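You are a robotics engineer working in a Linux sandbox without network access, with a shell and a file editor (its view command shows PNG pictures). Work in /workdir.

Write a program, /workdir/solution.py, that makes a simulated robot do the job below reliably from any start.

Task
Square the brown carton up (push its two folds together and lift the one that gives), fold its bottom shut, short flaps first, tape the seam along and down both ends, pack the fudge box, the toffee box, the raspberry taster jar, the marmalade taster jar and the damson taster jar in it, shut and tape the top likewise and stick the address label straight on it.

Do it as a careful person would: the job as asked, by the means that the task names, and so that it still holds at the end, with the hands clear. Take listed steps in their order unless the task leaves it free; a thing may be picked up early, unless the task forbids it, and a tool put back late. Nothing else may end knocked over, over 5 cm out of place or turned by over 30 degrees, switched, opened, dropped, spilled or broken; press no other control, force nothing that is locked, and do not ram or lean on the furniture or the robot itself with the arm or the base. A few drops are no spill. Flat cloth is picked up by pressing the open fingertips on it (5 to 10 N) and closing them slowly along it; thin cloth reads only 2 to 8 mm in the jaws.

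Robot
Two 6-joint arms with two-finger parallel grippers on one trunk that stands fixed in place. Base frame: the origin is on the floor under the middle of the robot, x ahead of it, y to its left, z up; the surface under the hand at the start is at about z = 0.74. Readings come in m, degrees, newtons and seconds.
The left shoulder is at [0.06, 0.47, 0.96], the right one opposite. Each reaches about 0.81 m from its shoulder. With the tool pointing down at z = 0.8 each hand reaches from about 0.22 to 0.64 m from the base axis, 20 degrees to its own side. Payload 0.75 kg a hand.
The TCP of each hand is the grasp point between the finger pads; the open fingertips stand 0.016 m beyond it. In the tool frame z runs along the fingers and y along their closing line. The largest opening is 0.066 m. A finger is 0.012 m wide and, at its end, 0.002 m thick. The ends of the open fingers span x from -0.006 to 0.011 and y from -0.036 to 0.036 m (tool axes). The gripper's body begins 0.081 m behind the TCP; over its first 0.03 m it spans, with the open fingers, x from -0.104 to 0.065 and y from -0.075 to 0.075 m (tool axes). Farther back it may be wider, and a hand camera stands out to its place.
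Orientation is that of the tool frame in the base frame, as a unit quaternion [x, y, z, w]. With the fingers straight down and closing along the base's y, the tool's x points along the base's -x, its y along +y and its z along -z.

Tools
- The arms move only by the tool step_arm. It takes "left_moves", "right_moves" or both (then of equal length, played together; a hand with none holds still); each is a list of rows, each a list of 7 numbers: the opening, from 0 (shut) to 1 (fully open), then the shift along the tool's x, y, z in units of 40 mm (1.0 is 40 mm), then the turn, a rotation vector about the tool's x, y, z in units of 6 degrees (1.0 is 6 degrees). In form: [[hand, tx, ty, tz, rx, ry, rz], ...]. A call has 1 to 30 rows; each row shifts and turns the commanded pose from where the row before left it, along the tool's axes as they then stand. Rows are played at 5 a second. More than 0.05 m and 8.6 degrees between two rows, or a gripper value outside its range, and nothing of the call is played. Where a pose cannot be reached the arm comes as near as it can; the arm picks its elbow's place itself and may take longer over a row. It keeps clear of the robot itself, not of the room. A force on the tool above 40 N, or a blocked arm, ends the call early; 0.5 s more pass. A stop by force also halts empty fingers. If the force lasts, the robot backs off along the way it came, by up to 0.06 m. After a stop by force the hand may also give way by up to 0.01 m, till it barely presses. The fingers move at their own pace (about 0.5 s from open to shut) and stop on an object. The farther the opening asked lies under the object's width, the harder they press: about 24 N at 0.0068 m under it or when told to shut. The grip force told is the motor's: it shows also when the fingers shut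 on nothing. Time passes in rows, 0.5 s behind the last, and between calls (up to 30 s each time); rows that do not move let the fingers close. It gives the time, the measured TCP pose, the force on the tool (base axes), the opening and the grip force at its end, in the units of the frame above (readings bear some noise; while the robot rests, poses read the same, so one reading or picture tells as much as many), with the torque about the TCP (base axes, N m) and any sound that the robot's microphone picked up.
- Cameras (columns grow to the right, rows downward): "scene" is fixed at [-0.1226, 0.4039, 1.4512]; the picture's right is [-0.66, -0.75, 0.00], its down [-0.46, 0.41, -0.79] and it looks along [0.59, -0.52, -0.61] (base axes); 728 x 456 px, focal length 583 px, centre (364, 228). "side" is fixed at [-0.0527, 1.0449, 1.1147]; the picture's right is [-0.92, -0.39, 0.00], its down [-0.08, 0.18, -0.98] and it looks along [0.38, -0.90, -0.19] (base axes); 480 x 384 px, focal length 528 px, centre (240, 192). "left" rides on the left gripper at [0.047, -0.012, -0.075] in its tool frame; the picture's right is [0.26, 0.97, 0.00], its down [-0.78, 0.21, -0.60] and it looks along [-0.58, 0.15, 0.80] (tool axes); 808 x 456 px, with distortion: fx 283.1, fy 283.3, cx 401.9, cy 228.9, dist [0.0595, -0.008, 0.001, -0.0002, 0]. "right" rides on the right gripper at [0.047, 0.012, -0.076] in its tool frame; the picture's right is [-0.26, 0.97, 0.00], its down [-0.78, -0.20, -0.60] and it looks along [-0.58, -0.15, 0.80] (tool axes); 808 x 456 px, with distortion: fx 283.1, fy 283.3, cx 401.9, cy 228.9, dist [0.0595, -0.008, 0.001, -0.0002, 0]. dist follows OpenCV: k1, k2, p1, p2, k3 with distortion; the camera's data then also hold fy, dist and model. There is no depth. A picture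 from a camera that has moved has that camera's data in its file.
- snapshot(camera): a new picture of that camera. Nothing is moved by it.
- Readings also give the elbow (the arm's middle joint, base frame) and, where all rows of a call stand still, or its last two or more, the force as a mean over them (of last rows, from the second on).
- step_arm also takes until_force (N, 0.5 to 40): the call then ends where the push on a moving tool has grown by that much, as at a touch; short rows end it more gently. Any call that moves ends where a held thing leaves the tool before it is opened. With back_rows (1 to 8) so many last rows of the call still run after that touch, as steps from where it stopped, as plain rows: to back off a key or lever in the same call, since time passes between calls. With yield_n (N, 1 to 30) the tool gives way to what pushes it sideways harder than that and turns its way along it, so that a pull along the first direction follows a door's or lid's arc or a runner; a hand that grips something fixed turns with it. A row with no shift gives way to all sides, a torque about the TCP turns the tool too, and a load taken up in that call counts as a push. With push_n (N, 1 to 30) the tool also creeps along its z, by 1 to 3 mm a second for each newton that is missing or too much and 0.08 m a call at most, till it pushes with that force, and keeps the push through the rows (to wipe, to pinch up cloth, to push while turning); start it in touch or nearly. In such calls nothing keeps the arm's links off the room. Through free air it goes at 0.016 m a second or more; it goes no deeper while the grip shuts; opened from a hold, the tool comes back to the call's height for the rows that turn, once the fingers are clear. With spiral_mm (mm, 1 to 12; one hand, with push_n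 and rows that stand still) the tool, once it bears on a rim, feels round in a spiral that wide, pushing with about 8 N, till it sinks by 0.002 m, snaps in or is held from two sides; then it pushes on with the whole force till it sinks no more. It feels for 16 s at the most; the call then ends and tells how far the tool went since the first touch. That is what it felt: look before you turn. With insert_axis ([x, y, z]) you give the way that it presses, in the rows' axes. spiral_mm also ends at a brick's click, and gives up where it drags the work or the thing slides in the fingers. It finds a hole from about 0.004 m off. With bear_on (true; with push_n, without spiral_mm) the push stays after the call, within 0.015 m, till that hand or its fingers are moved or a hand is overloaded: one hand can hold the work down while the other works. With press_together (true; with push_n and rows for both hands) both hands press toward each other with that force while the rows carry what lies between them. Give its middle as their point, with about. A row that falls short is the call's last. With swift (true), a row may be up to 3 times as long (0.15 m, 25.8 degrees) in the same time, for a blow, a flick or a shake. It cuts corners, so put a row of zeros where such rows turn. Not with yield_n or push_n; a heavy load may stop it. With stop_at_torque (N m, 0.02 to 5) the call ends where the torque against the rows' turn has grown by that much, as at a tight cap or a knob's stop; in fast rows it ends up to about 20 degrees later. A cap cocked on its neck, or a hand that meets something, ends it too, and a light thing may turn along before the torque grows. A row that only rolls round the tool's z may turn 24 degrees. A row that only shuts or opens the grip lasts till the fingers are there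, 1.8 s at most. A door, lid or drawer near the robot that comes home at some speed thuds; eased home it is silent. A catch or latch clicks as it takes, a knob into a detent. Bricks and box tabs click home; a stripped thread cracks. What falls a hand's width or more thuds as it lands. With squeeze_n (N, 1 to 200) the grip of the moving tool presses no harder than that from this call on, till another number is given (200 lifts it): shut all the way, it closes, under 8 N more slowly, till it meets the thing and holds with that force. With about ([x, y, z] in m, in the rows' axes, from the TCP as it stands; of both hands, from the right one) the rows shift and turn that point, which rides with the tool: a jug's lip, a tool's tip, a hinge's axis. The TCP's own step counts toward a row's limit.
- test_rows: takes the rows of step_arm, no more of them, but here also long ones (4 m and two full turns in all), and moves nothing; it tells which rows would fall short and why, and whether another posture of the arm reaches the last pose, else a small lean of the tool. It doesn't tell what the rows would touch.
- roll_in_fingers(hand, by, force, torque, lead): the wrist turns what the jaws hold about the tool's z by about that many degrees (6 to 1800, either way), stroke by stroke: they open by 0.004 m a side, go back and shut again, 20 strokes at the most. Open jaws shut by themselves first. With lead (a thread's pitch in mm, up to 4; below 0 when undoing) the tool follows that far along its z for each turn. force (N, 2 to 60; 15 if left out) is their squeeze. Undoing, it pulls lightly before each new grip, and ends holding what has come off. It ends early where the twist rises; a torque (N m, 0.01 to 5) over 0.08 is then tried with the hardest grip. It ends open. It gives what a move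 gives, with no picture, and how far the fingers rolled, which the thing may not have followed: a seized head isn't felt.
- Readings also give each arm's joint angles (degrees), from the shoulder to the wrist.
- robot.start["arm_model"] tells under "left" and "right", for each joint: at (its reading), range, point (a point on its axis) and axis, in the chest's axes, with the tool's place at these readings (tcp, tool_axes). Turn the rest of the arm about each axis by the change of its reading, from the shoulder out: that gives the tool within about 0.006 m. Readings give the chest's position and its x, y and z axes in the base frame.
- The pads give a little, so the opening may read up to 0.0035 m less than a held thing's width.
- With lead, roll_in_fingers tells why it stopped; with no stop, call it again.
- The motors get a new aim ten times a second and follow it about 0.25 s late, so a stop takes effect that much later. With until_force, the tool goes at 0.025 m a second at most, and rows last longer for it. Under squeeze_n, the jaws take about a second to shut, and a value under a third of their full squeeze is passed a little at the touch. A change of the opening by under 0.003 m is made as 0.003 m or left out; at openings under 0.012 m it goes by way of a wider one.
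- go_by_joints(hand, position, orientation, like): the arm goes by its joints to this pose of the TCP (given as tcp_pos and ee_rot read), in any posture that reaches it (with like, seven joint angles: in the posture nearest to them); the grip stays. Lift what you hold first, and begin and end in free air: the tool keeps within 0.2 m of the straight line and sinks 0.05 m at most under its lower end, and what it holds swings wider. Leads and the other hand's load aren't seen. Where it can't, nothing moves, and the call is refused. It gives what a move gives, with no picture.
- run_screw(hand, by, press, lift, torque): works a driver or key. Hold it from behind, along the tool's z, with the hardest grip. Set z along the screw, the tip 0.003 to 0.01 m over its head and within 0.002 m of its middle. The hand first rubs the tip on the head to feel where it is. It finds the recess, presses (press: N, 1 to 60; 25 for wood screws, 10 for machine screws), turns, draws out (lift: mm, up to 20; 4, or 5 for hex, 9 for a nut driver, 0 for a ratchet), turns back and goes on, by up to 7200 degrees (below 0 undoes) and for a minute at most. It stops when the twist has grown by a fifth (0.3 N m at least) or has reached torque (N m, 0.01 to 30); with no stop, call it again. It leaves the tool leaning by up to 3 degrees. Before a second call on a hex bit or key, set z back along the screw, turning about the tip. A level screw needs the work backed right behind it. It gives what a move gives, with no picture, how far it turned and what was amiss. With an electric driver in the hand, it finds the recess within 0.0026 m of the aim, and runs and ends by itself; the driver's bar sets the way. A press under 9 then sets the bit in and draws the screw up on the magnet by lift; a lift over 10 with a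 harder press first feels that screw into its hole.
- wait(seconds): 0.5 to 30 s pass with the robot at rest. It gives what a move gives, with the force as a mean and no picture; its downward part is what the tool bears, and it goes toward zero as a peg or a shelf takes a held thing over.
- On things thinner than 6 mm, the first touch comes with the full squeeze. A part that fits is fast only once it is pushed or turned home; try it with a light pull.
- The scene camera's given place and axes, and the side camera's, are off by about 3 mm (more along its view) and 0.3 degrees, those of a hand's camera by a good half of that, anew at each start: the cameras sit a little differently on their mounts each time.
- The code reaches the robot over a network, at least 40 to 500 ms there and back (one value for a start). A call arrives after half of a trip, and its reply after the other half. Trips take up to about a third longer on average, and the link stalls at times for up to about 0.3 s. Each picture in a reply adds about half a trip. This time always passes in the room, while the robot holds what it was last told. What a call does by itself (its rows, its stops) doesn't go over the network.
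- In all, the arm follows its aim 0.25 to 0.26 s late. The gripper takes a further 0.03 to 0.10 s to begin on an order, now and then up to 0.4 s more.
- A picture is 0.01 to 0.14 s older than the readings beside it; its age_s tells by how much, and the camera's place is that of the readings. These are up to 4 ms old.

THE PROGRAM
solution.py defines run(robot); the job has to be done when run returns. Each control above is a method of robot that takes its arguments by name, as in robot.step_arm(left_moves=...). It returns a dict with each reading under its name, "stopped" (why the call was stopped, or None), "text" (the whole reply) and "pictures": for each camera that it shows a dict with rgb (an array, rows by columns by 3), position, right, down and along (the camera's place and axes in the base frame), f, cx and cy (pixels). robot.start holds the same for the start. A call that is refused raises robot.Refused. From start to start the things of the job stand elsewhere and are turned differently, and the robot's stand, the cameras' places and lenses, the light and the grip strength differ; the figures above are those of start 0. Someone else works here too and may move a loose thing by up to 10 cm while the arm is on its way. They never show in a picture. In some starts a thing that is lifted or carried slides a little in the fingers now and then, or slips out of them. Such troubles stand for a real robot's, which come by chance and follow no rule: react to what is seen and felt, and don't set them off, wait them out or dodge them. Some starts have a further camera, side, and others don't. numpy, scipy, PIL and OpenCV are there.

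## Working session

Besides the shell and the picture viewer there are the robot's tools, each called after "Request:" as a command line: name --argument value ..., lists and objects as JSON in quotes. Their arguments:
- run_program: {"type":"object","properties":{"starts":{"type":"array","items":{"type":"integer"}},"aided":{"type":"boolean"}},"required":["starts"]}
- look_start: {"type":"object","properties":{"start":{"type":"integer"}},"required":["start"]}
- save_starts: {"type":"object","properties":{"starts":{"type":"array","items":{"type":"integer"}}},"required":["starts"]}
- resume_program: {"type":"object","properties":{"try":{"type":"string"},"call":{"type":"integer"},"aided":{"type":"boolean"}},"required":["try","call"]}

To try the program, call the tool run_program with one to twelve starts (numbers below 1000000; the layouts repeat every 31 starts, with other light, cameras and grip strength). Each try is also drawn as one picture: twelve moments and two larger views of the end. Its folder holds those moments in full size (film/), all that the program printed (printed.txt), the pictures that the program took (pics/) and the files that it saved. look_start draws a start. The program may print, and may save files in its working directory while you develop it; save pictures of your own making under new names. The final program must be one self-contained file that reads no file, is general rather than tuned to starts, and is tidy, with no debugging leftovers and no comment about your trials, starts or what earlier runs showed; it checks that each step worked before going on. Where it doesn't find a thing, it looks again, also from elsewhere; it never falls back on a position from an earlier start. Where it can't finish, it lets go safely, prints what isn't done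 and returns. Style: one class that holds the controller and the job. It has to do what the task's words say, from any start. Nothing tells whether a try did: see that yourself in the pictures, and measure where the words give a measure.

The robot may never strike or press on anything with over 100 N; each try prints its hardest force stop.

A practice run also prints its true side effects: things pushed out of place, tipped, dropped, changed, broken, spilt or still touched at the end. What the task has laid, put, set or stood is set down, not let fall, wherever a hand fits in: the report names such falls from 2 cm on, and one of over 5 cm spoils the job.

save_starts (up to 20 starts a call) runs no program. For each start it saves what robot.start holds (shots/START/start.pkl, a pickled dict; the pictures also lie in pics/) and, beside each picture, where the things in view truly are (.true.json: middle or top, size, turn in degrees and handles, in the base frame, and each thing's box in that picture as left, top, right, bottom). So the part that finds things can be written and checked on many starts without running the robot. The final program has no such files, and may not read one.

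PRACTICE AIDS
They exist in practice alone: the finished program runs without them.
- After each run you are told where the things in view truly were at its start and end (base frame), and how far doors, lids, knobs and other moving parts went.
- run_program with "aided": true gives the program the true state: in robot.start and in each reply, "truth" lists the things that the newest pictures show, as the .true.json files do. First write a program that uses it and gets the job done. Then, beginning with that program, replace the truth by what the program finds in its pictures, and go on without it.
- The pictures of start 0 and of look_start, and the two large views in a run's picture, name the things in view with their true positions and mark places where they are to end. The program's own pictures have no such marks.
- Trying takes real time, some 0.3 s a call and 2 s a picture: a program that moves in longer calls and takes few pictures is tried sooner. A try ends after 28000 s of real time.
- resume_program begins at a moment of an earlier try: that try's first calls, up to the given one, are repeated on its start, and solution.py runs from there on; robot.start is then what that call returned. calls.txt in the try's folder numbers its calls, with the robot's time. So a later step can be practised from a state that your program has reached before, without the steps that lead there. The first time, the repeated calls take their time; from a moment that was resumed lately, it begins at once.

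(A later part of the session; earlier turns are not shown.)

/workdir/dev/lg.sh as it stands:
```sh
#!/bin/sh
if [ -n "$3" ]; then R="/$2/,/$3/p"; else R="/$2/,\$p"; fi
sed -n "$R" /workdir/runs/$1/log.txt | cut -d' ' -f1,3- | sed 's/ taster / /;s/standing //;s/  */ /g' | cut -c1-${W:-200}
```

```bash
cd /workdir && cat src/e_carton.py src/i_pack.py && cat src/a_world.py
```

```text
    # ---------------------------------------------------------------- squaring the carton up

    def choose_workplace(self):
        """The carton is squared up and turned as far to the left as it takes to keep the right hand off the gun."""
        def room(left):
            self.turning = PACKING + [0, left]
            self.squaring = self.turning - [0, WIDTH / 2]
            poses = self.fold_aims(2, apart=0.014, flat=(self.squaring, 0)), self.clamp_aims(np.r_[self.turning, TUBE_GRIP], 0, 90, apart=0.03)
            return min(0.6, self.ease('right', [pose['right'] for pose in poses], self.blocks['tape gun']))
        room(max(np.arange(0, 0.135, 0.01), key=room))
        self.workplace = slab((0, 0.51), (-1, self.turning[1] + 0.37), (TABLE, 1))

    def clear_workplace(self):
        """Takes the goods off the place where the carton is worked on, and off its way there."""
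        place, yaw = self.places['carton']
        way = [moved(BULK['carton'][0], place + (self.squaring - place) * t, yaw * (1 - t)) for t in np.linspace(0.3, 1, 4)]
        self.keep_out = [self.workplace, *way]
        self.arrange(self.in_the_way)
        self.check(not any(map(self.in_the_way, GOODS)), 'there is no room to work on the carton')

    def press_aims(self, t, height, force=0.0, grip=0.0):
        """A fingertip of each hand on the flat carton, so far along its way to where it is squared up."""
        (place, yaw), aims = self.places['carton'], {}
        for h, spread in zip(HANDS, self.spread):
            here, start, end = (np.r_[place + (self.squaring - place) * k, TABLE + height] + turn(Z, yaw * (1 - k)) @ Y * spread for k in (t, 0, 1))
            friction = (end - start) / max(np.linalg.norm(end - start), 0.01) * 0.35 * (t > 0)
            aims[h] = self.finger_aim(h, here, 0, (friction - Z) * force, grip)
        return aims

    def choose_spread(self):
        """Sets the fingertips on the flat carton as far apart as the things round it allow."""
        def ease(spread):
            self.spread = spread
            poses = [self.press_aims(t, 0.008) for t in (0, 0.5, 1)] + [self.press_aims(t, 0.1, grip=1.0) for t in (0, 1)]
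            return min(0.6, *(self.ease(h, [pose[h] for pose in poses], self.obstacles('table', 'carton')) for h in HANDS))
        self.spread = max(((0.13, -0.13), (0.15, -0.1), (0.11, -0.15), (0.16, -0.07)), key=ease)

    def slide_flat(self):
        for _ in range(5):
            self.clear_workplace()
            self.choose_spread()
            self.travel(**self.press_aims(0, 0.1, grip=1.0))
            if self.locate('carton', *HANDS, from_here=True) > 0.015:
                continue
            if not self.flat_in_place():
                self.move(**self.press_aims(0, 0.03))
                self.sweep(0.08, [self.press_aims(0, 0.008), self.press_aims(0, 0.008, 7)], hold=1)
                self.sweep(0.08, [self.press_aims(t, 0.008, 7) for t in (0.33, 0.67, 1)], hold=1)
                self.sweep(0.15, [self.press_aims(1, 0.008), self.press_aims(1, 0.03), self.press_aims(1, 0.1, grip=1.0)])
                self.record('carton', self.squaring, 0)
                self.locate('carton', *HANDS, from_here=True)
            if self.flat_in_place():
                return
        raise Mishap('the flat carton does not come to its place')

    def flat_in_place(self):
        place, yaw = self.places['carton']
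        return np.linalg.norm(place - self.squaring) < 0.016 and abs(yaw) < 4.5

    def fold_aims(self, opened, force=0.0, apart=0.0, up=0.0, flat=None):
        """One edge of each hand's shut fingertips on a fold of the carton, which is opened by so many degrees.

        The right fold rises until its wall stands; from there on, the left one does."""
        right, left = min(opened, 84), max(0, opened - 84)
        folds = {'left': LENGTH * np.array([0, cos(left), sin(left)]), 'right': WIDTH * np.array([0, -cos(right), sin(right)])}
        tools = {'left': (frame([0, -sin(45), -cos(45)], x=-X), [0.003, -0.002, TIP]),
                 'right': (frame([0, sin(38), -cos(38)], x=-Y), [-0.004, 0, TIP])}
        place, yaw = flat or self.places['carton']
        R, line, aims = turn(Z, yaw), unit(folds['left'] - folds['right']), {}
        down = {'left': np.interp(opened, [50, 84], [0.25, 0]), 'right': np.interp(opened, [2, 12], [0.25, 0])}
        for h, (axes, edge) in tools.items():
            point = folds[h] + [0, (WIDTH - LENGTH) / 2 + SIDE[h] * apart, TABLE + BOARD + up + self.level[h]] - axes @ edge
            aims[h] = Aim(np.r_[place, 0] + R @ point, R @ axes, 0.0, -force * (SIDE[h] * R @ line + down[h] * Z))
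        return aims

    def bend(self, first, last, force):
        self.sweep(0.07, [self.fold_aims(angle, force(angle)) for angle in np.linspace(first, last, 2 + int(abs(last - first) / 5))])

    def open_flat(self):
        """Pushes the folds together, lifts the one that gives, and bends the creases well past square."""
        def force(angle):
            return np.interp(angle, [2, 15, 50, 90], [17, 15, 10, 7])
        self.level = dict.fromkeys(HANDS, 0.0)
        self.travel(**self.fold_aims(2, apart=0.014, up=0.04))
        self.settle(*HANDS, within=0.003)
        down = self.fold_aims(2, apart=0.014, up=-0.005)
        self.sweep(0.04, [down, {h: aim._replace(push=-Z * 3) for h, aim in down.items()}], hold=1)
        tips = np.array([[x, y, TIP] for x in (-0.004, 0.01) for y in (-0.002, 0.002)])
        self.level = {h: np.clip(min(self.point(h, tip)[2] for tip in tips) - TABLE, -0.005, 0.005) for h in HANDS}
        self.mark('touched')
        self.sweep(0.03, [self.fold_aims(2, apart=0.014), self.fold_aims(2, apart=-0.002), self.fold_aims(2, 17)], hold=1)
        self.mark('pushed')
        self.bend(2, 12, force)
        self.bend(12, 50, force)
        self.mark('half')
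        if abs(np.linalg.norm(self.point('left', Z * TIP) - self.point('right', Z * TIP)) - 0.328) > 0.018:
            self.bend(50, 2, lambda angle: 8)
            self.move(0.05, **self.fold_aims(2, apart=0.02, up=0.01))
            raise Mishap('the carton did not open')
        self.bend(50, 84, force)
        place, yaw = self.places['carton']
        self.record_tube(place + turn(Z, yaw)[:2, 1] * WIDTH * (0.5 - cos(82)), yaw, 82)
        self.bend(84, 132, force)
        self.move(hold=8, **self.fold_aims(132, 7))
        self.mark('bent')
        self.bend(132, 90, lambda angle: np.interp(angle, [90, 132], [2, 6]))
        self.move(0.05, **self.fold_aims(76, apart=0.02, up=0.003))
        self.move(**self.fold_aims(76, apart=0.06, up=0.03))
        self.mark('tube')

    def record_tube(self, place, yaw, opened):
        self.places['tube'], self.opened = (place, yaw), opened
        self.blocks['carton'] = [moved(block, place, yaw, 0.006) for block in tube_model(opened).blocks]

    def stands(self):
        """Looks for the opened carton, which may lie on a wall or stand on end; tells whether it stands."""
        (place, yaw), lying = self.places['tube'], tube_model(self.opened)
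        found, views = self.find('carton', [lying, carton_model(UPSIDE_DOWN, UNFOLDED)], np.r_[place, TABLE + 0.1], yaw, 15, HANDS)
        if found.model is not lying:
            self.record_carton(np.r_[found.place, UPSIDE_DOWN], found.yaw)
            return True
        for _ in range(2):
            self.opened = likeliest(views, tube_model, range(50, 112, 2), found)
            found = fit(views, tube_model(self.opened), (*found.place, found.yaw), (0.008, 0.025, 3), 0.005)
        self.record_tube(found.place, found.yaw, self.opened)
        return False

    def stand_up(self):
        if not self.stands():
            self.tip_tube()
            self.check(self.stands(), 'the carton has not turned with the hands')

    def tip_tube(self):
        """Clamps the tube by its short walls and stands it on its top flaps.

        The hands shear it a little past square, so that its spring keeps it against all four fingertips."""
        def clamp(centre, yaw, pitch, **more):
            return self.clamp_aims(centre, yaw, pitch, shear=4, **more)
        place, yaw = self.places['tube']
        middle = np.r_[place + turn(Z, yaw)[:2, 1] * WIDTH / 2 * cos(self.opened), TUBE_GRIP]
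        aloft, slant = np.r_[self.turning, 0.925], 0.04 * abs(cos(self.opened))
        down = np.r_[self.turning, UPSIDE_DOWN - DEPTH / 2] + X * (TUBE_GRIP - TABLE - WIDTH / 2 - BOARD)
        self.travel(**clamp(middle + Z * 0.02, yaw, 90, apart=0.03 + slant))
        self.move(0.05, **clamp(middle, yaw, 90, apart=0.02 + slant))
        self.settle(*HANDS, within=0.003)
        self.sweep(0.05, [clamp(middle, yaw, 90, force=force) for force in (0, 10)], hold=1)
        self.check_clamp()
        self.mark('tube clamped')
        self.sweep(0.08, [clamp(aloft, 0, pitch, force=10) for pitch in (90, 120, 150, 180)])
        self.check_clamp()
        self.move(0.08, **clamp(down + Z * 0.015, 0, 180, force=10))
        self.move(0.04, hold=1, **clamp(down, 0, 180, force=10))
        self.sweep(0.05, [self.clamp_aims(down, 0, 180, apart=apart) for apart in (0, 0.04)])
        self.record_tube(self.turning, 0, self.opened)
        self.record_carton(np.r_[self.turning, UPSIDE_DOWN], 0)
        self.mark('stood')

    def check_clamp(self):
        span = np.linalg.norm(self.point('left', Z * TIP) - self.point('right', Z * TIP))
        self.check(abs(span - LENGTH - 2 * BOARD) < 0.016, 'the carton is not between the hands')

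    def clamp_aims(self, centre, yaw, pitch, leans=(0, 0), apart=0.0, force=0.0, shear=0.0):
        """Open fingertips on both short walls; at pitch 0 they are level and the hand cameras face down."""
        aims, along = {}, turn(Z, yaw) @ Y
        for h, lean in zip(HANDS, leans):
            s = SIDE[h]
            R = turn(Z, yaw) @ turn(Y, pitch) @ turn(Z, -shear) @ turn(X, s * lean) @ frame(-s * Y, x=-Z)
            tips = centre + s * along * (LENGTH / 2 + BOARD + apart + 0.007 * abs(sin(lean)))
            aims[h] = Aim(tips - R @ [0.003, 0, TIP], R, 1.0, -s * along * force)
        return aims

    def on_carton(self, along, across, up):
        """A point given from the middle of the carton's rim: along the seam, across it and up."""
        return self.rim + turn(Z, self.yaw) @ [across, along, up]

    def tool(self, tilt_across, tilt_along, heading):
        """Tool axes in the carton's frame: pointing down, turned by the heading, then leant toward +x and +y."""
        lean = np.radians([-tilt_along, tilt_across, 0])
        return turn(Z, self.yaw) @ exp(lean) @ turn(Z, heading) @ frame(-Z, x=-X)

    def on_flap(self, flap, angle, radius, aside=0.0):
        """A point on the outer face of a flap that is folded in by the angle, and the face's normal."""
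        out, half, sunk = FLAPS[flap]
        along, normal = Z * cos(angle) - out * sin(angle), out * cos(angle) + Z * sin(angle)
        point = out * half - Z * sunk + along * radius + normal * BOARD + np.abs(np.cross(Z, out)) * aside
        return self.rim + turn(Z, self.yaw) @ point, turn(Z, self.yaw) @ normal

    def push_aim(self, flap, angle, radius, aside, R, grip, force=0.0):
        """The foremost corner of the fingertips on a flap, with their middle at that radius."""
        point, normal = self.on_flap(flap, angle, radius, aside)
        corners = np.array([[x, y * (grip * SPAN / 2 + 0.002), 0] for x in (-0.007, 0.007) for y in (-1, 1)]) @ R.T
        return Aim(point - R @ [0.003, 0, TIP] - normal * (corners @ normal).min(), R, grip, -force * normal)

    def pull_aim(self, flap, angle, radius, aside, R, force=0.0):
        """Open fingers astride a flap, the tip of the outer one on it."""
        point, normal = self.on_flap(flap, angle, radius, aside)
        outer = np.sign(R[:, 1] @ turn(Z, self.yaw) @ FLAPS[flap][0])
        return Aim(point - R @ [0.003, outer * SPAN / 2, TIP], R, 1.0, -force * normal)

    def pinch_aim(self, flap, angle, radius, aside, R, grip, push=(0, 0, 0)):
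        """Fingers on both faces of a flap and turned with it; R is for the upright flap."""
        point, normal = self.on_flap(flap, angle, radius, aside)
        R = turn(np.cross(turn(Z, self.yaw) @ FLAPS[flap][0], Z), angle) @ R
        return Aim(point - normal * BOARD / 2 - R @ [0.003, 0, TIP], R, grip, push)

    def sweep(self, speed, poses, **more):
        """Both hands through a list of aims for the two."""
        return self.move(speed, **{h: [pose[h] for pose in poses] for h in HANDS}, **more)

    def way(self, along, across, up):
        return turn(Z, self.yaw) @ [across, along, up]

    # ---------------------------------------------------------------- packing

    def pack_next(self):
        """The boxes go in first. The hand enters midway between the short flaps and leans to bring a box to the end."""
        due = [name for name in self.unpacked() if GOODS[name] is not JAR] or self.unpacked()
        if not due:
            return
        if all(map(self.hard_to_pack, due)):
            self.arrange(lambda name: name in due and all(map(self.hard_to_pack, due)))
        self.locate_carton()
        grasps = {name: self.packing_grasp(name, *self.places[name]) for name in due}
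        name = max(due, key=lambda name: grasps[name].ease)
        hand, (along, across, tilt, lean), (_, width, height) = grasps[name].hand, self.slot(name), GOODS[name].size
        self.pick(name, hand, tilt)
        middle = self.upright_aim(self.on_carton(0 if lean else along, across, -0.035), self.yaw, tilt, 0.0)
        R = turn(self.way(0, 1, 0), lean) @ middle.R
        tips = self.on_carton(along, across, FLOOR + (height - HOLD) * cos(lean) + width / 2 * abs(sin(lean)))
        self.put(hand, Aim(tips - R @ [0.003, 0, TIP], R, 0.0), [self.above(hand, middle, up) for up in (0.14, 0.09, 0.04, 0)])
        self.count_packed(name)
        self.mark('packed')

    def in_carton(self, place):
        return self.rim is not None and (np.abs((place - self.rim[:2]) @ turn(Z, self.yaw)[:2, :2]) < [WIDTH / 2, LENGTH / 2]).all()

    def count_packed(self, name):
        self.packed.append(name)
        del self.blocks[name]


def slab(x, y, z):
    """An upright block with the given extents."""
    low, high = np.array([x, y, z], float).T
    return Block((low + high) / 2, np.eye(3), (high - low) / 2)


def moved(block, place, yaw, margin=0.0):
    R = turn(Z, yaw)
    return Block(np.r_[place[:2], 0] + R @ block.centre, R @ block.R, block.half + margin)


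def raised(model, by):
    return model._replace(blocks=[block._replace(centre=block.centre + Z * by) for block in model.blocks],
                          rings=[(x, y, z + by, radius) for x, y, z, radius in model.rings], spots=np.add(model.spots, Z * by))


def jar_model(colour):
    top, radius = TABLE + JAR.size[2], JAR.size[0] / 2
    return Model((), [(0, 0, top, radius)], [(0.013 * cos(a), 0.013 * sin(a), top) for a in range(0, 360, 60)], colour, 0.17)


def box_model(size, colour):
    x, y, top = size[0] / 2, size[1] / 2, TABLE + size[2]
    spots = [(a * (x - 0.008), b * (y - 0.006), top) for a in np.linspace(-1, 1, 5) for b in (-1, 1)]
    return Model([slab((-x, x), (-y, y), (TABLE, top))], (), spots, colour, 0.15)


def gun_model():
    """Its handle, the roll with its hub, and the roller."""
    x, y, top = 0.0323, 0.0088, TABLE + 0.0537
    spots = [(a, -0.0165, TABLE + 0.0425) for a in np.linspace(-0.14, -0.04, 6)]
    spots += [(x + 0.026 * cos(a), y + 0.026 * sin(a), top) for a in range(0, 360, 60)]
    rings = [(x, y, top, 0.0536), (x, y, top, 0.0362), (0.1366, -0.0522, top + 0.001, 0.0105)]
    return Model([slab((-0.156, -0.0275), (-0.0268, -0.0062), (TABLE + 0.036, TABLE + 0.0425))], rings, spots, RED, 0.14)


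def gun_in_hand(seat):
    """The gun's axes and origin in the tool frame.

    Its seat is how far it has twisted about the edge of the fingertips and drooped further, in degrees, and slid, in mm."""
    twist, tilt = turn(X, seat[0]), GUN_TILT + GUN_DROOP + seat[1]
    R = frame([sin(tilt), 0, -cos(tilt)], x=X).T
    return twist @ R, Z * TIP / 2 - twist @ (R @ (HANDLE + seat[2:] / 1000) + Z * TIP / 2)


def label_model(height):
    x, y = np.array(LABEL) / 2
    spots = [(a, b, height) for a in np.linspace(-0.045, 0.045, 5) for b in (-0.033, 0.033)]
    return Model([slab((-x, x), (-y, y), (height - 0.0005, height))], (), spots, WHITE, 0.3)


def flat_model():
    """The flat carton's upper walls, a short and a long one. The dark slots between their flaps show best, and count thrice."""
    half, reach, top = (LENGTH + WIDTH) / 2, DEPTH / 2 + FLAP, TABLE + 0.012
    fold = half - WIDTH
    walls = [slab((0.004 - reach, reach - 0.004), (fold, half), (TABLE, top - 0.003)), slab((-reach, reach), (-half, fold), (TABLE, top))]
    slots = [slab(sorted((s * DEPTH / 2, s * (reach - 0.004))), (fold - 0.001, fold + 0.003), (top - 0.0001, top)) for s in (-1, 1)]
    spots = [(x, y, top) for x in np.linspace(-0.11, 0.11, 4) for y in np.linspace(-0.16, 0.16, 5)]
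    return Model(walls + slots * 3, (), spots, BROWN, 0.16)


def tube_model(opened):
    """The carton lying on a long wall, with its short walls raised by so many degrees; its place is that of the upper wall."""
    up, reach = np.array([0, -cos(opened), sin(opened)]), DEPTH / 2 + FLAP
    foot = np.array([0, WIDTH * cos(opened), TABLE + BOARD / 2])
    walls = [Block(foot + up * k * (WIDTH + BOARD), np.eye(3), np.array([reach, LENGTH / 2, BOARD / 2])) for k in (0, 1)]
    walls += [Block(foot + up * (WIDTH + BOARD) / 2 + Y * s * (LENGTH + BOARD) / 2, np.column_stack([X, up, np.cross(X, up)]),
                    np.array([reach - 0.004, WIDTH / 2, BOARD / 2])) for s in (-1, 1)]
    return Model(walls)


def carton_model(rim, flaps):
    """The standing carton: four walls, then its upper flaps, each folded in by its angle."""
    walls, leaves = [], []
    for name, (out, half, sunk) in FLAPS.items():
        side, width = np.cross(Z, out), (LENGTH + WIDTH) / 2 - half
        walls.append(Block(out * (half + BOARD / 2) + Z * (rim - sunk + TABLE) / 2, np.column_stack([out, side, Z]),
                           np.array([BOARD / 2, width + BOARD / 2, (rim - sunk - TABLE) / 2])))
        R = turn(-side, flaps[name]) @ walls[-1].R
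        leaves.append(Block(out * (half + BOARD / 2) + Z * (rim - sunk) + R[:, 2] * FLAP / 2, R, np.array([BOARD / 2, width - 0.002, FLAP / 2])))
    return Model(walls + leaves)


RED, BROWN, WHITE = Colour(4, 12, (0.35, 2), 0.2), Colour(34, 12, (0.2, 0.72), 0.3), Colour(0, 180, (-1, 0.22), 0.55)
MODELS = {'fudge box': box_model(GOODS['fudge box'].size, Colour(214, 16, (0.24, 2), 0.15)),
          'toffee box': box_model(GOODS['toffee box'].size, Colour(135, 30, (0.24, 2), 0.15)),
          'raspberry taster jar': jar_model(RED),
          'marmalade taster jar': jar_model(Colour(27, 9, (0.59, 2), 0.4)),
          'damson taster jar': jar_model(Colour(290, 30, (0.2, 2), 0.15)),
          'tape gun': gun_model(), 'label': label_model(FEEDER), 'carton': flat_model()}

# The room that each thing takes up, and how far it may be turned at the start.
BULK = {name: [slab(*np.outer(good.size[:2], [-0.5, 0.5]), (TABLE, TABLE + good.size[2]))] for name, good in GOODS.items()}
BULK['tape gun'] = [slab((-0.153, -0.02), (-0.03, -0.004), (TABLE, TABLE + 0.044)),
                    slab((0.06, 0.153), (-0.063, -0.015), (TABLE, TABLE + 0.058)),
                    *(moved(slab((-0.053, 0.053), (-0.022, 0.022), (TABLE, TABLE + 0.056)), (0.034, 0.0085), yaw) for yaw in range(0, 180, 45))]
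BULK['label'] = [slab((-0.057, 0.0), (-0.038, 0.038), (FEEDER - 0.003, FEEDER)), slab((-0.03, 0.095), (-0.057, 0.057), (TABLE, FEEDER))]
BULK['carton'] = [slab((-0.127, 0.127), (-0.18, 0.18), (TABLE, TABLE + 0.012))]
TURNS = {name: 0 if GOODS.get(name) is JAR else 90 if name in GOODS else 45 for name in MODELS}
UNFOLDED, FLARED = dict.fromkeys(FLAPS, 0), {'left': 0, 'right': 0, 'far': -50, 'near': -50}
UPRIGHT, UPSIDE_DOWN = TABLE + DEPTH + 0.002, TABLE + DEPTH + FLAP      # the height of the carton's rim

TUBE_GRIP = TABLE + 0.092       # the height at which it is clamped while it lies on a wall

# The part of the table that is searched, as points a centimetre apart.
GRID = np.stack(np.meshgrid(np.arange(0.19, 0.85, 0.01), np.arange(-0.7, 0.7, 0.01), TABLE, indexing='ij'), -1)[:, :, 0]
```

```bash
cd /workdir && cat src/a_vision.py && cat dev/pv.py && W=170 sh dev/lg.sh 076_start86 "" | head -60
```

```text
def camera_axes(data):
    return Rotation.from_matrix(np.column_stack([data['right'], data['down'], data['along']])).as_matrix()


def project(view, points):
    """Pixel and depth of each point."""
    x, y, depth = np.tensordot(view.axes.T.astype(np.float32), (points - view.position).astype(np.float32), (1, -1))
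    x, y = (np.clip(v / np.maximum(depth, 1e-3), -50, 50) for v in (x, y))
    (k1, k2, p1, p2, _), ((fx, _, cx), (_, fy, cy), _) = view.distortion.tolist(), view.lens.tolist()
    square = np.minimum(x * x + y * y, 3.0)
    bulge = 1 + square * (k1 + k2 * square) + 2 * (x * p2 + y * p1)
    return np.stack([(x * bulge + square * p2) * fx + cx, (y * bulge + square * p1) * fy + cy], -1), depth


def match_features(views):
    """For features seen in two views: the two views' numbers, and the rays in each camera's own frame."""
    sift, found = cv2.SIFT_create(1200, contrastThreshold=0.012), []
    for view in views:
        keys, marks = sift.detectAndCompute(cv2.cvtColor(view.rgb, cv2.COLOR_RGB2GRAY), view.clear)
        xy = cv2.undistortPoints(cv2.KeyPoint_convert(keys)[:, None], view.lens, view.distortion)[:, 0]
        found.append((xy, np.sqrt(marks / marks.sum(1, keepdims=True))))
    rows = []
    for (i, (a, marks)), (j, (b, others)) in itertools.combinations(enumerate(found), 2):
        pairs = np.array([[*a[m.queryIdx], 1, *b[m.trainIdx], 1, i, j] for m, n in cv2.BFMatcher().knnMatch(marks, others, k=2)
                          if m.distance < 0.72 * n.distance])
        if len(pairs) >= 12:
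            agree = cv2.findEssentialMat(pairs[:, 0:2], pairs[:, 3:5], np.eye(3), cv2.RANSAC, 0.999, 0.004)[1]
            if agree is not None and agree.sum() >= 10:
                rows += list(pairs[agree[:, 0] > 0][::1 + agree.sum() // 80])
    rows = np.array(rows).reshape(-1, 8)
    rays = [ray / np.linalg.norm(ray, axis=1, keepdims=True) for ray in (rows[:, 0:3], rows[:, 3:6])]
    return rows[:, 6].astype(int), rows[:, 7].astype(int), rays


def features(view, colour):
    """For each pixel: the way an edge runs (as cosine and sine of twice its angle), whether it has the colour, and 1.

    All four are zero where an arm is in the way."""
    rgb = cv2.GaussianBlur(view.rgb.astype(np.float32), (0, 0), 0.8)
    image = cv2.transform(cv2.log(rgb + 15), 2.5 * np.eye(3) - 0.5)
    gx, gy = (cv2.Sobel(image, -1, dx, 1 - dx, scale=1 / 8) for dx in (1, 0))
    xx, yy, xy = (cv2.transform(product, np.ones((1, 3))) for product in (gx * gx, gy * gy, gx * gy))
    strength = xx + yy + EDGE ** 2
    tinted = np.zeros_like(strength)
    if colour:
        hue, saturation, value = cv2.split(cv2.cvtColor(rgb / 255, cv2.COLOR_RGB2HSV))
        tinted = np.clip(np.minimum(saturation - colour.saturation[0], colour.saturation[1] - saturation) / 0.12 + 0.5, 0, 1)
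        tinted *= (np.abs((hue - colour.hue + 180) % 360 - 180) <= colour.tolerance) & (value > colour.value)
    return cv2.merge([layer * view.clear for layer in ((yy - xx) / strength, -2 * xy / strength, tinted, np.ones_like(tinted))])


def softened(image, size):
    """Features for a search in steps of so many pixels. Only edges count that stand out from the grain round them."""
    shrink = max(1, int(size / 2.5))
    soft = cv2.resize(image, None, fx=1 / shrink, fy=1 / shrink, interpolation=cv2.INTER_AREA)
    soft = cv2.GaussianBlur(soft, (0, 0), max(0.8, 0.56 * size / shrink))
    cosine, sine, tinted, shown = cv2.split(soft)
    window, gain = (1 + 2 * round((7 + 2 * size) / shrink),) * 2, max(1.0, float(size) / 5)
    return cv2.merge([(way - cv2.blur(way, window) * shown) * gain for way in (cosine, sine)] + [tinted, shown])


def samples(model, pitch):
    """Points on a model's edges with the way that the edge runs, then its coloured spots, which have none."""
    rows = [np.c_[np.reshape(model.spots, (-1, 3)), np.zeros((len(model.spots), 3))]]
    for block, axis in itertools.product(model.blocks, range(3)):
        count = round(2 * block.half[axis] / pitch - 0.2)
        ticks = [(2 * np.arange(count) + 1) / max(count, 1) - 1 if k == axis else (-1, 1) for k in range(3)]
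        points = block.centre + (np.stack(np.meshgrid(*ticks), -1).reshape(-1, 3) * block.half) @ block.R.T
        rows.append(np.c_[points, np.tile(block.R[:, axis], (len(points), 1))])
    for x, y, z, radius in model.rings:
        rows.append([[x + radius * cos(a), y + radius * sin(a), z, -sin(a), cos(a), 0]
                     for a in np.linspace(0, 360, max(12, round(6 * radius / pitch)), endpoint=False)])
    return np.hsplit(np.vstack(rows), 2)


def in_sight(points, eye, blocks):
    seen = np.ones(len(points), bool)
    for block in blocks:
        start, end = (points - block.centre) @ block.R, (eye - block.centre) @ block.R
        with np.errstate(divide='ignore', invalid='ignore'):
            cuts = (np.array([-1, 1])[:, None, None] * (block.half - 0.0002) - start) / (end - start)
        seen &= np.maximum(cuts.min(0).max(1), 0) > np.minimum(cuts.max(0).min(1), 1)
    return seen


def placed(points, poses, shift=1):
    """The points at each pose (x, y, yaw in radians)."""
    x, y, yaw = poses.T[:, :, None].astype(np.float32)
    c, s, (px, py, pz) = np.cos(yaw), np.sin(yaw), points.T.astype(np.float32)
    return np.stack([c * px - s * py + x * shift, s * px + c * py + y * shift, pz + 0 * x], -1)


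def support(view, image, model, points, ways, poses):
    """How well the picture bears out each point at each pose, and whether it shows that point at all."""
    x, y, yaw = np.median(poses, axis=0)
    seen = in_sight(points, spin(2, -yaw) @ (view.position - [x, y, 0]), model.blocks)
    result = np.zeros((2, len(poses), len(points)), np.float32)
    if seen.any():
        world = placed(points[seen], poses)
        pixels, depth = project(view, world)
        run = project(view, world + 0.002 * placed(ways[seen], poses, 0))[0] - pixels
        u, v = run[..., 0], run[..., 1]
        pixels = ((pixels + 0.5) / round(len(view.rgb) / len(image)) - 0.5).astype(np.float32)
        found = cv2.remap(image, pixels, None, cv2.INTER_LINEAR) * (depth > 0.03)[..., None]
        along = (found[..., 0] * (u * u - v * v) + found[..., 1] * 2 * u * v) / (u * u + v * v + 1e-9)
        result[:, :, seen] = np.where(ways[seen].any(1), along, found[..., 2]), found[..., 3]
    return result


def fit(views, model, guess, spread, step=0.012):
    """The pose (x, y, yaw) within the spread of a guess at which a model lies best on the pictures' edges and colours.

    The best poses of a coarse search, and the guess itself, are followed up in ever finer steps."""
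    images = [features(view, model.colour).astype(np.float16) for view in views]
    points, _ = samples(model, 0.01)
    scale = np.array([1, 1, 1 / np.sqrt((points[:, :2] ** 2).sum(1).mean())]) * (np.array(spread) > 0)
    guess, spread = (np.array([x, y, math.radians(yaw)]) for x, y, yaw in (guess, spread))

    def grid(about, counts):
        return about + np.array(list(itertools.product(*(range(-n, n + 1) for n in counts)))) * scale * step

    def tally(groups):
        """For each pose of each group: the support of the edges and of the spots, and how much of both is shown."""
        points, ways = samples(model, max(0.008, 1.5 * step))
        parts = np.column_stack([part / max(1, part.sum()) for part in (ways.any(1), ~ways.any(1))]).astype(np.float32)
        sums = [np.zeros((2, len(poses), 2)) for poses in groups]
        for view, image in zip(views, images):
            distance = np.linalg.norm(view.position - [*np.median(groups[0], axis=0)[:2], TABLE])
            image = softened(image.astype(np.float32), view.lens[0, 0] * step / distance)
            for poses, total in zip(groups, sums):
                for k in range(0, len(poses), 500):
                    total[:, k:k + 500] += support(view, image, model, points, ways, poses[k:k + 500]) @ parts
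        return sums
    groups, keep, own = [grid(guess, np.ceil(spread / (scale * step + 1e-9)).astype(int))], 20, guess
    while True:
        found = []
        for poses, (borne, shown) in zip(groups, tally(groups)):
            scores = borne / (shown + 1) @ [2, 1]
            for _ in range(keep if len(groups) == 1 else 1):
                best = scores.argmax()
                found.append((scores[best], poses[best], *borne[best] / (shown[best] + 0.01), shown[best, 0]))
                scores[(np.abs(poses - poses[best]) <= 2.1 * scale * step).all(1)] = -np.inf
        own = found[-1][1] if len(groups) > 1 else own
        found.sort(key=lambda entry: -entry[0])
        if step < 0.0005:
            _, pose, *quality = found[0]
            return Fit(pose[:2], math.degrees(pose[2]), *quality, model)
        step, keep = step / 2, max(1, keep * 3 // 5)
        groups = [grid(pose, 2 * (scale > 0)) for pose in [entry[1] for entry in found[:keep]] + [own]]


def refine(views, model, placing, values, sizes, doubt=0.0):
    """The values, near those given, by which `placing` lays a model best on the pictures' edges; and its support.

    It makes a rotation and a shift of them. They are doubted as they grow."""
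    points, ways = samples(model._replace(spots=()), 0.004)
    images = [features(view, None) for view in views]

    def cost(x, blurred):
        R, shift = placing(x)
        local = [view._replace(position=R.T @ (view.position - shift), axes=R.T @ view.axes) for view in views]
        borne, shown = sum(support(v, image, model, points, ways, np.zeros((1, 3))) for v, image in zip(local, blurred)).sum((1, 2))
        return np.sum(doubt * x * x) - borne / (shown + 10)
    for size in sizes:
        simplex = values + np.eye(len(values) + 1, len(values), -1) * math.sqrt(size)
        best = minimize(cost, values, ([softened(image, size) for image in images],), 'Nelder-Mead',
                        options=dict(initial_simplex=simplex, xatol=0.1, fatol=0.001))
        values = best.x
    return values, -best.fun


def believed(found):
    return found.shown > 0.4 and found.edges > found.model.least and (found.tint > 0.3 or not found.model.colour)


def likeliest(views, make, values, found):
    """The value for which the model made of it, lying as found, is best borne out by the pictures."""
    images, pose = [softened(features(v, None), 3) for v in views], np.r_[found.place, math.radians(found.yaw)]

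    def score(value):
        model = make(value)
        points, ways = samples(model, 0.008)
        borne, shown = sum(support(v, image, model, points, ways, pose[None]) for v, image in zip(views, images)).sum((1, 2))
        return borne - 0.1 * shown
    return max(values, key=score)


def top_view(views, points):
    """The colour at each of an array of points, as most pictures have it: hue, saturation and value."""
    layers = []
    for view in views:
        pixels, depth = project(view, points)
        shown = cv2.remap(view.clear, pixels.astype(np.float32), None, cv2.INTER_NEAREST) * (depth > 0.03) > 0
        layers.append(np.ma.array(cv2.remap(view.rgb, pixels.astype(np.float32), None, cv2.INTER_LINEAR), mask=np.dstack([~shown] * 3)))
    return cv2.split(cv2.cvtColor(np.ma.median(np.ma.stack(layers), axis=0).filled(0).astype(np.float32) / 255, cv2.COLOR_RGB2HSV))
"""offline perception helpers"""
import pickle,glob,json,time,sys
exec(open('/workdir/src/a_head.py').read()); exec(open('/workdir/src/a_vision.py').read()); exec(open('/workdir/src/a_world.py').read())
np.set_printoptions(suppress=True,precision=3,linewidth=200)
def load(f):
    d=pickle.load(open(f,'rb')); return [View(*v) for v in d['views']],d['truth']
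def ortho(v,x,y,z,pitch):
    xs,ys=np.arange(x[1],x[0],-pitch),np.arange(y[1],y[0],-pitch); P=np.stack([*np.meshgrid(xs,ys,indexing='ij'),np.full((len(xs),len(ys)),z)],-1)
    px,d=project(v,P); px=px.astype(np.float32); return cv2.remap(v.rgb,px,None,cv2.INTER_LINEAR),(cv2.remap(v.clear,px,None,cv2.INTER_NEAREST)>0)&(d>0.02)
def save(img,f='/workdir/pics/a.png'): cv2.imwrite(f,img[...,::-1])sed: -e expression #1, char 0: no previous regular expression
```

```bash
cd /workdir && cat dev/lg.sh; cut -c1-190 runs/076_start86/log.txt | head -70; ls runs/076_start58 | head -20; cut -c1-200 runs/076_start58/log.txt | head -40
```

```text
#!/bin/sh
if [ -n "$3" ]; then R="/$2/,/$3/p"; else R="/$2/,\$p"; fi
sed -n "$R" /workdir/runs/$1/log.txt | cut -d' ' -f1,3- | sed 's/ taster / /;s/standing //;s/  */ /g' | cut -c1-${W:-200}
0 0s == stage 0 study
39 37s calibrated [-1.7  0.4 -0.2  4.   1.1  0.2] [-0.8  0.1  0.3  2.4 -0.2  1. ]
39 37s clutter [640,360,740] 0.08 [0.609, 0.361, 0.775]
39 37s rise [-5.1 -5.6 -2.9 -3.7 -4.5 -3.9]
39 37s DBG scene [ 9. -3.] -0.3 [0.36 0.   1.01]
39 37s frame 0.3 [-2,-2] [2,1,2,0,-1,0,-1,0,-1,1,0,1,-2,-3]
39 37s CK 1
39 37s == stage 1 prepare
43 72s find damson ta  moved[0,1] q[0.44 1.   2.  ] err[1,0] 0.0
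50 79s find damson ta  moved[0,0] q[0.43 0.99 1.44] err[1,0] 0.0
55 86s picked l[415,193,836] b[1,-1,3] w42.9 r[349,-502,1057] b[0,0,-2] | w=2 c[428,-97,742] y-80 t0 
62 95s set l[416,397,770] b[-4,0,-1] w42.9 r[349,-502,1057] b[0,0,-2] | w=2 c[428,-97,742] y-80 t0 
64 98s carried dam 4 [41,19] [41,40]
68 103s find raspberry  moved[-1,-1] q[0.39 1.   2.  ] err[0,-1] 0.0
74 108s find raspberry  moved[0,0] q[0.44 0.99 1.6 ] err[0,-1] 0.0
80 116s picked l[294,44,833] b[1,-3,6] w43.3 r[349,-502,1057] b[0,0,-2] | w=2 c[428,-97,742] y-80 t0 
87 126s set l[293,397,772] b[-1,1,-3] w43.3 r[349,-502,1057] b[0,0,-2] | w=2 c[428,-97,742] y-80 t0 
89 129s carried ras 4 [29,4] [29,40]
93 133s find marmalade  moved[0,1] q[0.44 1.   2.  ] err[0,1] 0.0
101 141s find marmalade  moved[0,-1] q[0.44 0.99 1.53] err[1,0] 0.0
107 149s picked l[402,105,835] b[0,-2,4] w43.3 r[349,-502,1057] b[0,0,-2] | w=2 c[428,-97,742] y-80 t0 
113 158s set l[354,458,770] b[-2,-1,-1] w43.3 r[349,-502,1057] b[0,0,-2] | w=2 c[428,-97,742] y-80 t0 
115 161s carried mar 4 [40,10] [35,46]
120 166s find carton flat moved[1,-1] q[0.3  0.95 0.87] err[1,0] 0.0
128 177s find carton flat moved[9,-6] q[0.24 0.99 1.07] err[2,1] -0.5
132 184s find toffee bo  moved[2,0] q[0.44 0.96 1.1 ] err[0,0] 0.6
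141 196s find toffee bo  moved[-3,0] q[0.4  0.98 0.87] err[-1,1] -0.9
141 196s dragged tof 4 [62,-21] [57,-20]
145 203s find fudge box  moved[2,0] q[0.26 0.97 0.94] err[0,-1] -0.4
155 217s find fudge box  moved[-43,-10] q[0.36 0.98 1.25] err[0,1] -0.1
155 217s dragged fud 1 [60,4] [51,-1]
159 226s find toffee bo  moved[0,0] q[0.45 0.5  0.54] err[-1,1] -0.3
167 234s find toffee bo  moved[0,0] q[0.43 0.61 0.5 ] err[0,1] -0.3
173 243s picked l[475,86,917] b[0,1,-2] r[565,-198,827] b[2,1,5] w44.5 | w=2 c[359,-12,742] y-89 t0 
179 253s set l[365,389,1079] b[1,-1,0] r[354,-60,773] b[-1,0,0] w44.5 | w=2 c[359,-12,742] y-89 t0 
181 256s carried tof 3 [57,-20] [35,-6]
185 262s find toffee bo  moved[0,-4] q[0.46 0.95 1.1 ] err[0,-1] -0.3
191 267s find toffee bo  moved[0,0] q[0.44 0.97 0.85] err[0,-1] -0.3
199 278s picked l[353,-62,839] b[-1,-2,5] w44.5 r[366,-388,1082] b[0,-1,-3] | w=2 c[359,-12,742] y-89 t0 
207 290s set l[494,482,765] b[-2,-1,-2] w44.5 r[366,-388,1083] b[0,0,-4] | c[359,-12,742] y-89 t0 
209 293s carried tof 4 [35,-6] [49,48]
209 293s CK 2
209 293s == stage 2 square_up
209 293s   check: there is no room to work on the carton [1,-1,1]w56 [0,0,-4]w66
209 293s WARN recover set there is no room to work on the carton
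214 300s   check: there is no room to work on the carton [1,0,-2]w66 [1,0,0]w66
214 300s WARN recover set there is no room to work on the carton
219 306s   check: there is no room to work on the carton [1,0,-3]w66 [1,0,-1]w66
219 306s WARN failed 2 set there is no room to work on the carton @ ['slide_flat', 'clear_workplace', 'check', 'check']
calls.txt
film
film.png
first.pkl
log.txt
pics
printed.txt
solution.py
survey.views
0 0s == stage 0 study
39 36s calibrated [-0.2  0.1 -0.8 -0.2  0.5  2.2] [-0.7 -0.4 -0.4  2.4 -0.1  4.3]
39 36s   check: the label is nowhere to be seen [0,0,0]w66 [0,0,0]w66
39 36s WARN recover  the label is nowhere to be seen
83 109s calibrated [-0.2 -0.1 -0.6 -0.2  0.5  2.2] [-0.6 -0.5 -0.3  2.4 -0.1  4.4]
83 109s   check: the label is nowhere to be seen [0,0,0]w66 [0,0,0]w66
83 109s WARN recover  the label is nowhere to be seen
127 183s calibrated [-0.2 -0.  -0.7 -0.2  0.7  2.2] [-0.4 -0.4 -0.4  2.4 -0.1  4.3]
127 183s   check: the label is nowhere to be seen [0,0,0]w66 [0,0,0]w66
127 183s WARN failed 0  the label is nowhere to be seen @ ['study', 'study', 'check', 'check']
```

```bash
cd /workdir && cat dev/devtail.py
```

```text
# ------------------------------------------------------------------ dev harness
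import pickle, os, sys, time, traceback
sys.path.insert(0,'/workdir/dev')
np.set_printoptions(suppress=True,precision=4,linewidth=200)
TN={'tape gun':'red tape gun','label':'address label','carton':'brown carton'}
def rigid(t,X_):
    if X_ is None: return t
    a,d=X_; R=turn(Z,a); t=dict(t)
    for k in('centre','top'):
        if k in t: t[k]=(R@t[k]+d).tolist()
    if t.get('handles'): t['handles']=[(R@h+d).tolist() for h in t['handles']]
    if 'yaw' in t: t['yaw']=t['yaw']+a
    return t
def mm(v): return str(np.round(np.asarray(v)*1000).astype(int).tolist()).replace(' ','')
class Count:
    def __init__(s,robot): s.sounds=''; s.r=robot; s.n=0; s.start=robot.start; s.Refused=robot.Refused; s.truth={t['name']:t for t in robot.start.get('truth',[])}; s.fresh={}
    def __getattr__(s,name):
        f=getattr(s.r,name)
        def g(**kw):
            s.n+=1; r=f(**kw)
            if name=='snapshot': T={t['name']:rigid(t,s.job.frame) for t in r.get('truth',[])}; s.truth.update(T); s.fresh.update(T)
            elif name=='step_arm':
                s.fresh={}; s.sounds+=r['text'].partition('heard:')[2].partition('\n')[0].replace(' ','')+'.'
                ex=[l for l in r['text'].split('\n') if l and not l.startswith(('time','left_','right_','chest','left joints','right joints','heard: rip','heard: snap','stops so far'))]
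                if ex: s.job.log('   !',' '.join(ex)[:200])
            return r
        return g
class Dev(Job):
    cams={}; keep=(); shift=np.zeros(2); cheat=False; stage=0; stop=None; frame=None
    def __init__(s,robot,ck=None):
        s.mock=type(robot).__name__=='Mock'
        if ck: robot.start=dict(robot.start,**{k:v for k,v in pickle.load(open(f'/workdir/runs/{ck.split("/")[0]}/first.pkl','rb')).items()}) if not s.mock else robot.start
        if not s.mock: pickle.dump({k:robot.start[k] for k in ('pictures','arm_model')},open('first.pkl','wb'))
        super().__init__(Count(robot)); s.robot.job=s; s.tag=''
        if ck:
            d=pickle.load(open(f'/workdir/runs/{ck}.ck','rb')); s.robot.n=d.pop('calls'); s.robot.truth=d.pop('truth')
            for k,v in d.items(): setattr(s,k,s.thaw(v))
            if s.mock: robot.set(s.command,s.aim); s.reading=robot.read()
        if s.mock: robot.job=s
    def log(s,*a):
        t=f"{s.robot.n} {s.reading['time']:.0f}s "+' '.join(map(str,a))
        if s.mock: print(t)
        else: open('log.txt','a').write(t+'\n')
    def debug(s,*a):
        if not(s.mock and a[0] in('rips','tape')): s.log(*a)
    def freeze(s,v):
        if isinstance(v,tuple) and hasattr(v,'_fields'): return ('@',type(v).__name__,[s.freeze(x) for x in v])
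        if isinstance(v,dict): return {k:s.freeze(x) for k,x in v.items()}
        if isinstance(v,list): return [s.freeze(x) for x in v]
        return v
    def thaw(s,v):
        if isinstance(v,tuple) and len(v)==3 and isinstance(v[0],str) and v[0]=='@': return globals()[v[1]](*[s.thaw(x) for x in v[2]])
        if isinstance(v,dict): return {k:s.thaw(x) for k,x in v.items()}
        if isinstance(v,list): return [s.thaw(x) for x in v]
        return v
    def save(s,name):
        if s.mock: return
        d={k:s.freeze(v) for k,v in s.__dict__.items() if k not in('robot','mock','cams','keep','cheat','stop','last','report','budget','tries')}; d['calls']=s.robot.n; d['truth']=s.robot.truth
        pickle.dump(d,open(name+'.ck','wb')); s.log('CK',name)
    def keep_views(s,file,views,**more):
        if not s.mock: pickle.dump(dict(views=[tuple(v) for v in views],truth=dict(s.robot.fresh or s.robot.truth),shift=s.shift,**more),open(file+".views",'wb'))
    def snap(s,*cams):
        for c in cams: s.robot.snapshot(camera=c)
    def mark(s,tag):
        s.tag=tag; o=tag
        if s.mock: return
        for h in HANDS: o+=f" {h[0]}{mm(s.point(h,s.contact[h]))} b{mm(s.behind(h))}"+(f" w{s.width(h)*1000:.1f}" if 0.002<s.width(h)<0.064 else '')
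        s.snap(*s.cams.get(tag,s.cams.get('*',())))
        T=s.robot.fresh; o+=' |'
        for n,t in sorted(T.items()):
            if 'now' in t and 'carton' in n and abs(t['now'])>0.9 and 'back wall' not in n: o+=f" {'w' if 'wall' in n else ''.join(w[0] for w in n.split()[2:4])}={t['now']:.0f}"
        c=T.get('brown carton')
        if c: o+=f" c{mm(c['centre'])} y{c['yaw']:.0f} t{c['tilt']}"
        s.log(o,s.robot.sounds.strip('.').upper() if s.robot.sounds.strip('.') else ''); s.robot.sounds=''
        if tag in s.keep: s.save(f"{s.stage}_{tag.replace(' ','_')}")
        if tag==s.stop: raise Stop('stop')
    report=False
    def note(s,place):
        if s.report and not s.mock: s.gun_report(f'{place[0]*1000:.0f},{place[1]*1000:.0f}')
    def gun_true(s,cam='scene'):
        s.snap(cam); t=s.robot.fresh.get('red tape gun'); p,R=s.pose('right'); G0=R@s.gun_axes
        if s.mock or not t: return s.point('right',s.contact['right']),G0
        c=np.array(t['centre']); hv=np.array(t['handles'][0])-c
        def res(w):
            G=G0@exp(w); return np.r_[(G@[-0.0937,-0.0165,0]-hv)/0.0005,((math.degrees(math.atan2(G[1,0],G[0,0]))-t['yaw']+180)%360-180)/0.4*math.hypot(G[0,0],G[1,0]),(math.degrees(math.acos(G[2,2]))-t['tilt'])/0.4,w*3]
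        G=G0@exp(least_squares(res,np.zeros(3)).x); return c+G@ROLLER+np.r_[s.shift,0],G
    def force(s,h,at):
        q=s.joints(h); _,_,pts,ax=linkage(h,q+s.offset[h]); Jv=np.cross(ax,at-pts); tau=(s.command[h]-q-s.trim[h])*STIFFNESS; w=1/(PLAY*STIFFNESS+0.03)
        return np.linalg.lstsq(Jv*w[:,None],tau*w,rcond=None)[0]
    def gun_report(s,tag,cam='scene'):
        snd=s.robot.sounds.upper().replace('.',''); s.robot.sounds=''; r,G=s.gun_true(cam); Q=turn(Z,s.yaw); A=Q.T@G; m=s.point('right',s.contact['right'])
        s.log(f"{tag} roller{mm(Q.T@(r-s.rim))} model{mm(Q.T@(m-r))} lean {math.degrees(math.atan2(A[1,0],-A[2,0])):.0f} axis{np.round(np.degrees(A[1:,2])).astype(int)} F{np.round(Q.T@s.force('right',r)).astype(int)} w{s.width('right')*1000:.1f}{snd}")
    # ---- perception against the truth
    def true_pose(s,name,kind,T):
        t=T.get(TN.get(name,name))
        if kind=='standing':
            t=T.get('brown carton inside')
            return t and (np.array(t['top'][:2])+s.shift,t['yaw']%180-90)
        if not t: return None
        c,y=np.array(t['centre'][:2])+s.shift,t['yaw']
        if name in('label','carton'): y=y%180-90
        if name=='address label': y=y-90
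        if kind=='flat': c=c-turn(Z,y)[:2,1]*0.075
        if kind=='tube': c=c-turn(Z,y)[:2,1]*0.15*cos(T.get('brown carton left wall',{}).get('now',83))
        return c,y
    def study(s):
        if not s.mock:
            super().study(); T=s.robot.truth
            if T:
                N=[n for n in (*GOODS,'label','tape gun') if s.true_pose(n,'',T)]; A=np.array([s.true_pose(n,'',T)[0] for n in N]); B=np.array([s.places[n][0] for n in N])
                r=least_squares(lambda x:(A@turn(Z,x[0])[:2,:2].T+x[1:]-B).ravel(),np.zeros(3),loss='soft_l1',f_scale=0.002); s.frame=(r.x[0],np.r_[r.x[1:],0]); s.log('frame',round(r.x[0],1),mm(r.x[1:]),mm(r.fun)); s.robot.truth={n:rigid(t,s.frame) for n,t in T.items()}
            return
        L=pickle.load(open('/workdir/dev/layouts.pkl','rb'))[s.robot.r.i]
        for n,(c,y) in L.items(): s.record(n.replace('flat ',''),c,y)
        s.record_leaflet((max(0.675,max(L[n][0][0] for n in GOODS)+0.055),-0.25),0,0.44)
        G=GRID; s.room=np.minimum(np.minimum(G[...,0]-max(0.2,L['flat carton'][0][0]-0.2),G[...,1]+0.5),np.hypot(G[...,0]-0.6,G[...,1]-max(0.31,L['label'][0][1]+0.24))-0.11); s.record_clutter((0.6,max(0.31,L['label'][0][1]+0.24)),0.08)
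        s.travel(**{h:Aim(*forward(h,np.radians(SURVEY[-1])),1.0) for h in HANDS})
    def record_clutter(s,p,r):
        super().record_clutter(p,r); s.mock or s.log('clutter',mm(p),round(r,3),s.robot.truth.get('teal t-shirt',{}).get('centre'))
    def calibrate(s,views):
        views=super().calibrate(views); s.keep_views('survey',views,mount=s.mount); s.log('calibrated',*[np.degrees(s.offset[h]).round(1) for h in HANDS]); return views
    def pictures(s,*cameras):
        if s.mock: s.follow({h:[s.aim[h]] for h in HANDS if h in cameras}); return []
        s.last=super().pictures(*cameras); return s.last
    def find(s,name,models,target,yaw,turns,hands,from_here=False):
        model=models and models[0]
        if s.mock:
            if not from_here: a=s.view_aims(hands,target,0,0.3 if name in GOODS else 0.34); len(a)==len(hands) or s.log('WARN view',name); s.travel(**a)
            return Fit(np.array(target[:2]),s.places[name][1] if name in GOODS else yaw,1,1,1,model),[]
        K=lambda model:'' if name!='carton' else 'flat' if model.colour else 'tube' if len(model.blocks)==4 else 'standing'; kind=K(model)
        try: found,views=super().find(name,models,target,yaw,turns,hands,from_here); model=found.model; kind=K(model)
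        except Mishap:
            s.keep_views(f'find{s.robot.n:04}',s.last,name=name,kind=kind,model=s.freeze(model),guess=(target,yaw,turns),flaps=s.flaps); s.log('WARN not found',name); raise
        s.keep_views(f'find{s.robot.n:04}',views,name=name,kind=kind,model=s.freeze(model),guess=(target,yaw,turns),flaps=s.flaps)
        tr=s.true_pose(name,kind,s.robot.fresh); o=f"find {name[:9]} {kind} moved{mm(found.place-target[:2])} q{np.round(found[2:5],2)}"
        if tr:
            e,ey=found.place-tr[0],(found.yaw-tr[1]+90)%180-90 if turns else 0; o+=f" err{mm(e)} {ey:.1f}"
            if np.linalg.norm(e)>0.008 or abs(ey)>4:
                o='WARN '+o
                if s.cheat and kind!='tube': found=found._replace(place=tr[0],yaw=tr[1])
        s.log(o); return found,views
    def locate_carton(s,*flaps):
        if s.mock: return s.find('carton',None,s.rim-Z*0.02,s.yaw,0,s.free_hands())
        views=super().locate_carton(*flaps)
        if flaps: s.log('  flaps',s.flaps,mm(s.rim),round(s.yaw,1),{''.join(w[0] for w in n.split()[2:4]):round(t['now']) for n,t in s.robot.fresh.items() if 'flap' in n})
        return views
    def taped_share(s):
        if s.mock: s.locate_carton(); return 1
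        r=super().taped_share(); s.log('DBG tape',round(r,2)); return r
    def stands(s):
        if s.mock: s.find('carton',None,np.r_[s.places['tube'][0],TABLE+0.1],0,0,HANDS); return s.rim is not None
        r=super().stands(); s.log('  stands',r,s.opened,s.robot.fresh.get('brown carton left wall',{}).get('now')); return r
    def see_gun(s):
        return s.mock or super().see_gun()
    def dab(s,*a):
        super().dab(*a)
        if s.mock: s.rips=99
    def check(s,condition,complaint):
        if s.mock and 'in the fingers' in complaint: return
        if not condition and not s.mock: s.log('  check:',complaint,*[mm(s.behind(h))+f'w{s.width(h)*1000:.0f}' for h in HANDS])
        super().check(condition,complaint)
    def pose(s,h): return s.aim[h][:2] if s.mock and hasattr(s,'aim') else super().pose(h)
    def carry(s,name,w):
        a=s.places[name][0]; r=super().carry(name,w)
        if r: s.log('carried',name[:3],w,mm(a/10),mm(s.places[name][0]/10))
        return r
    def drag(s,name,w):
        a=s.places[name][0]; r=super().drag(name,w)
        if r: s.log('dragged',name[:3],w,mm(a/10),mm(s.places[name][0]/10))
        return r
    def recover(s,mishap):
        s.log('WARN recover',s.tag,mishap); s.snap('scene')
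        if s.mock: raise Stop(mishap)
        s.budget-=1
        if s.budget<0: raise Stop('too many mishaps')
        super().recover(mishap)
    def pack_next(s):
        super().pack_next()
        if not s.mock:
            s.snap('scene'); s.log('  goods',*[f"{n[:3]}{mm(turn(Z,s.yaw).T@(np.array(t['centre'])+np.r_[s.shift,0]-s.rim))}y{t['yaw']:.0f}t{t['tilt']}" for n,t in s.robot.fresh.items() if n in s.packed])
    def go(s,last=None):
        try:
            S=s.steps()
            while s.stage<len(S) and s.stage!=last:
                f=S[s.stage][1]; s.log('== stage',s.stage,f.__name__); s.attempt(f,s.tries); s.stage+=1; s.save(f'{s.stage}')
            print('done',s.stage)
        except (Exception,Stop) as e:
            s.log('WARN failed',s.stage,s.tag,traceback.format_exc() if not isinstance(e,(Mishap,Stop)) else f"{e} @ {[f.name for f in traceback.extract_tb(e.__traceback__)][-4:]}"); print('failed',s.stage,s.tag,repr(e)); s.snap('scene','left','right')
    tries=3; budget=7
class Stop(BaseException): pass
```

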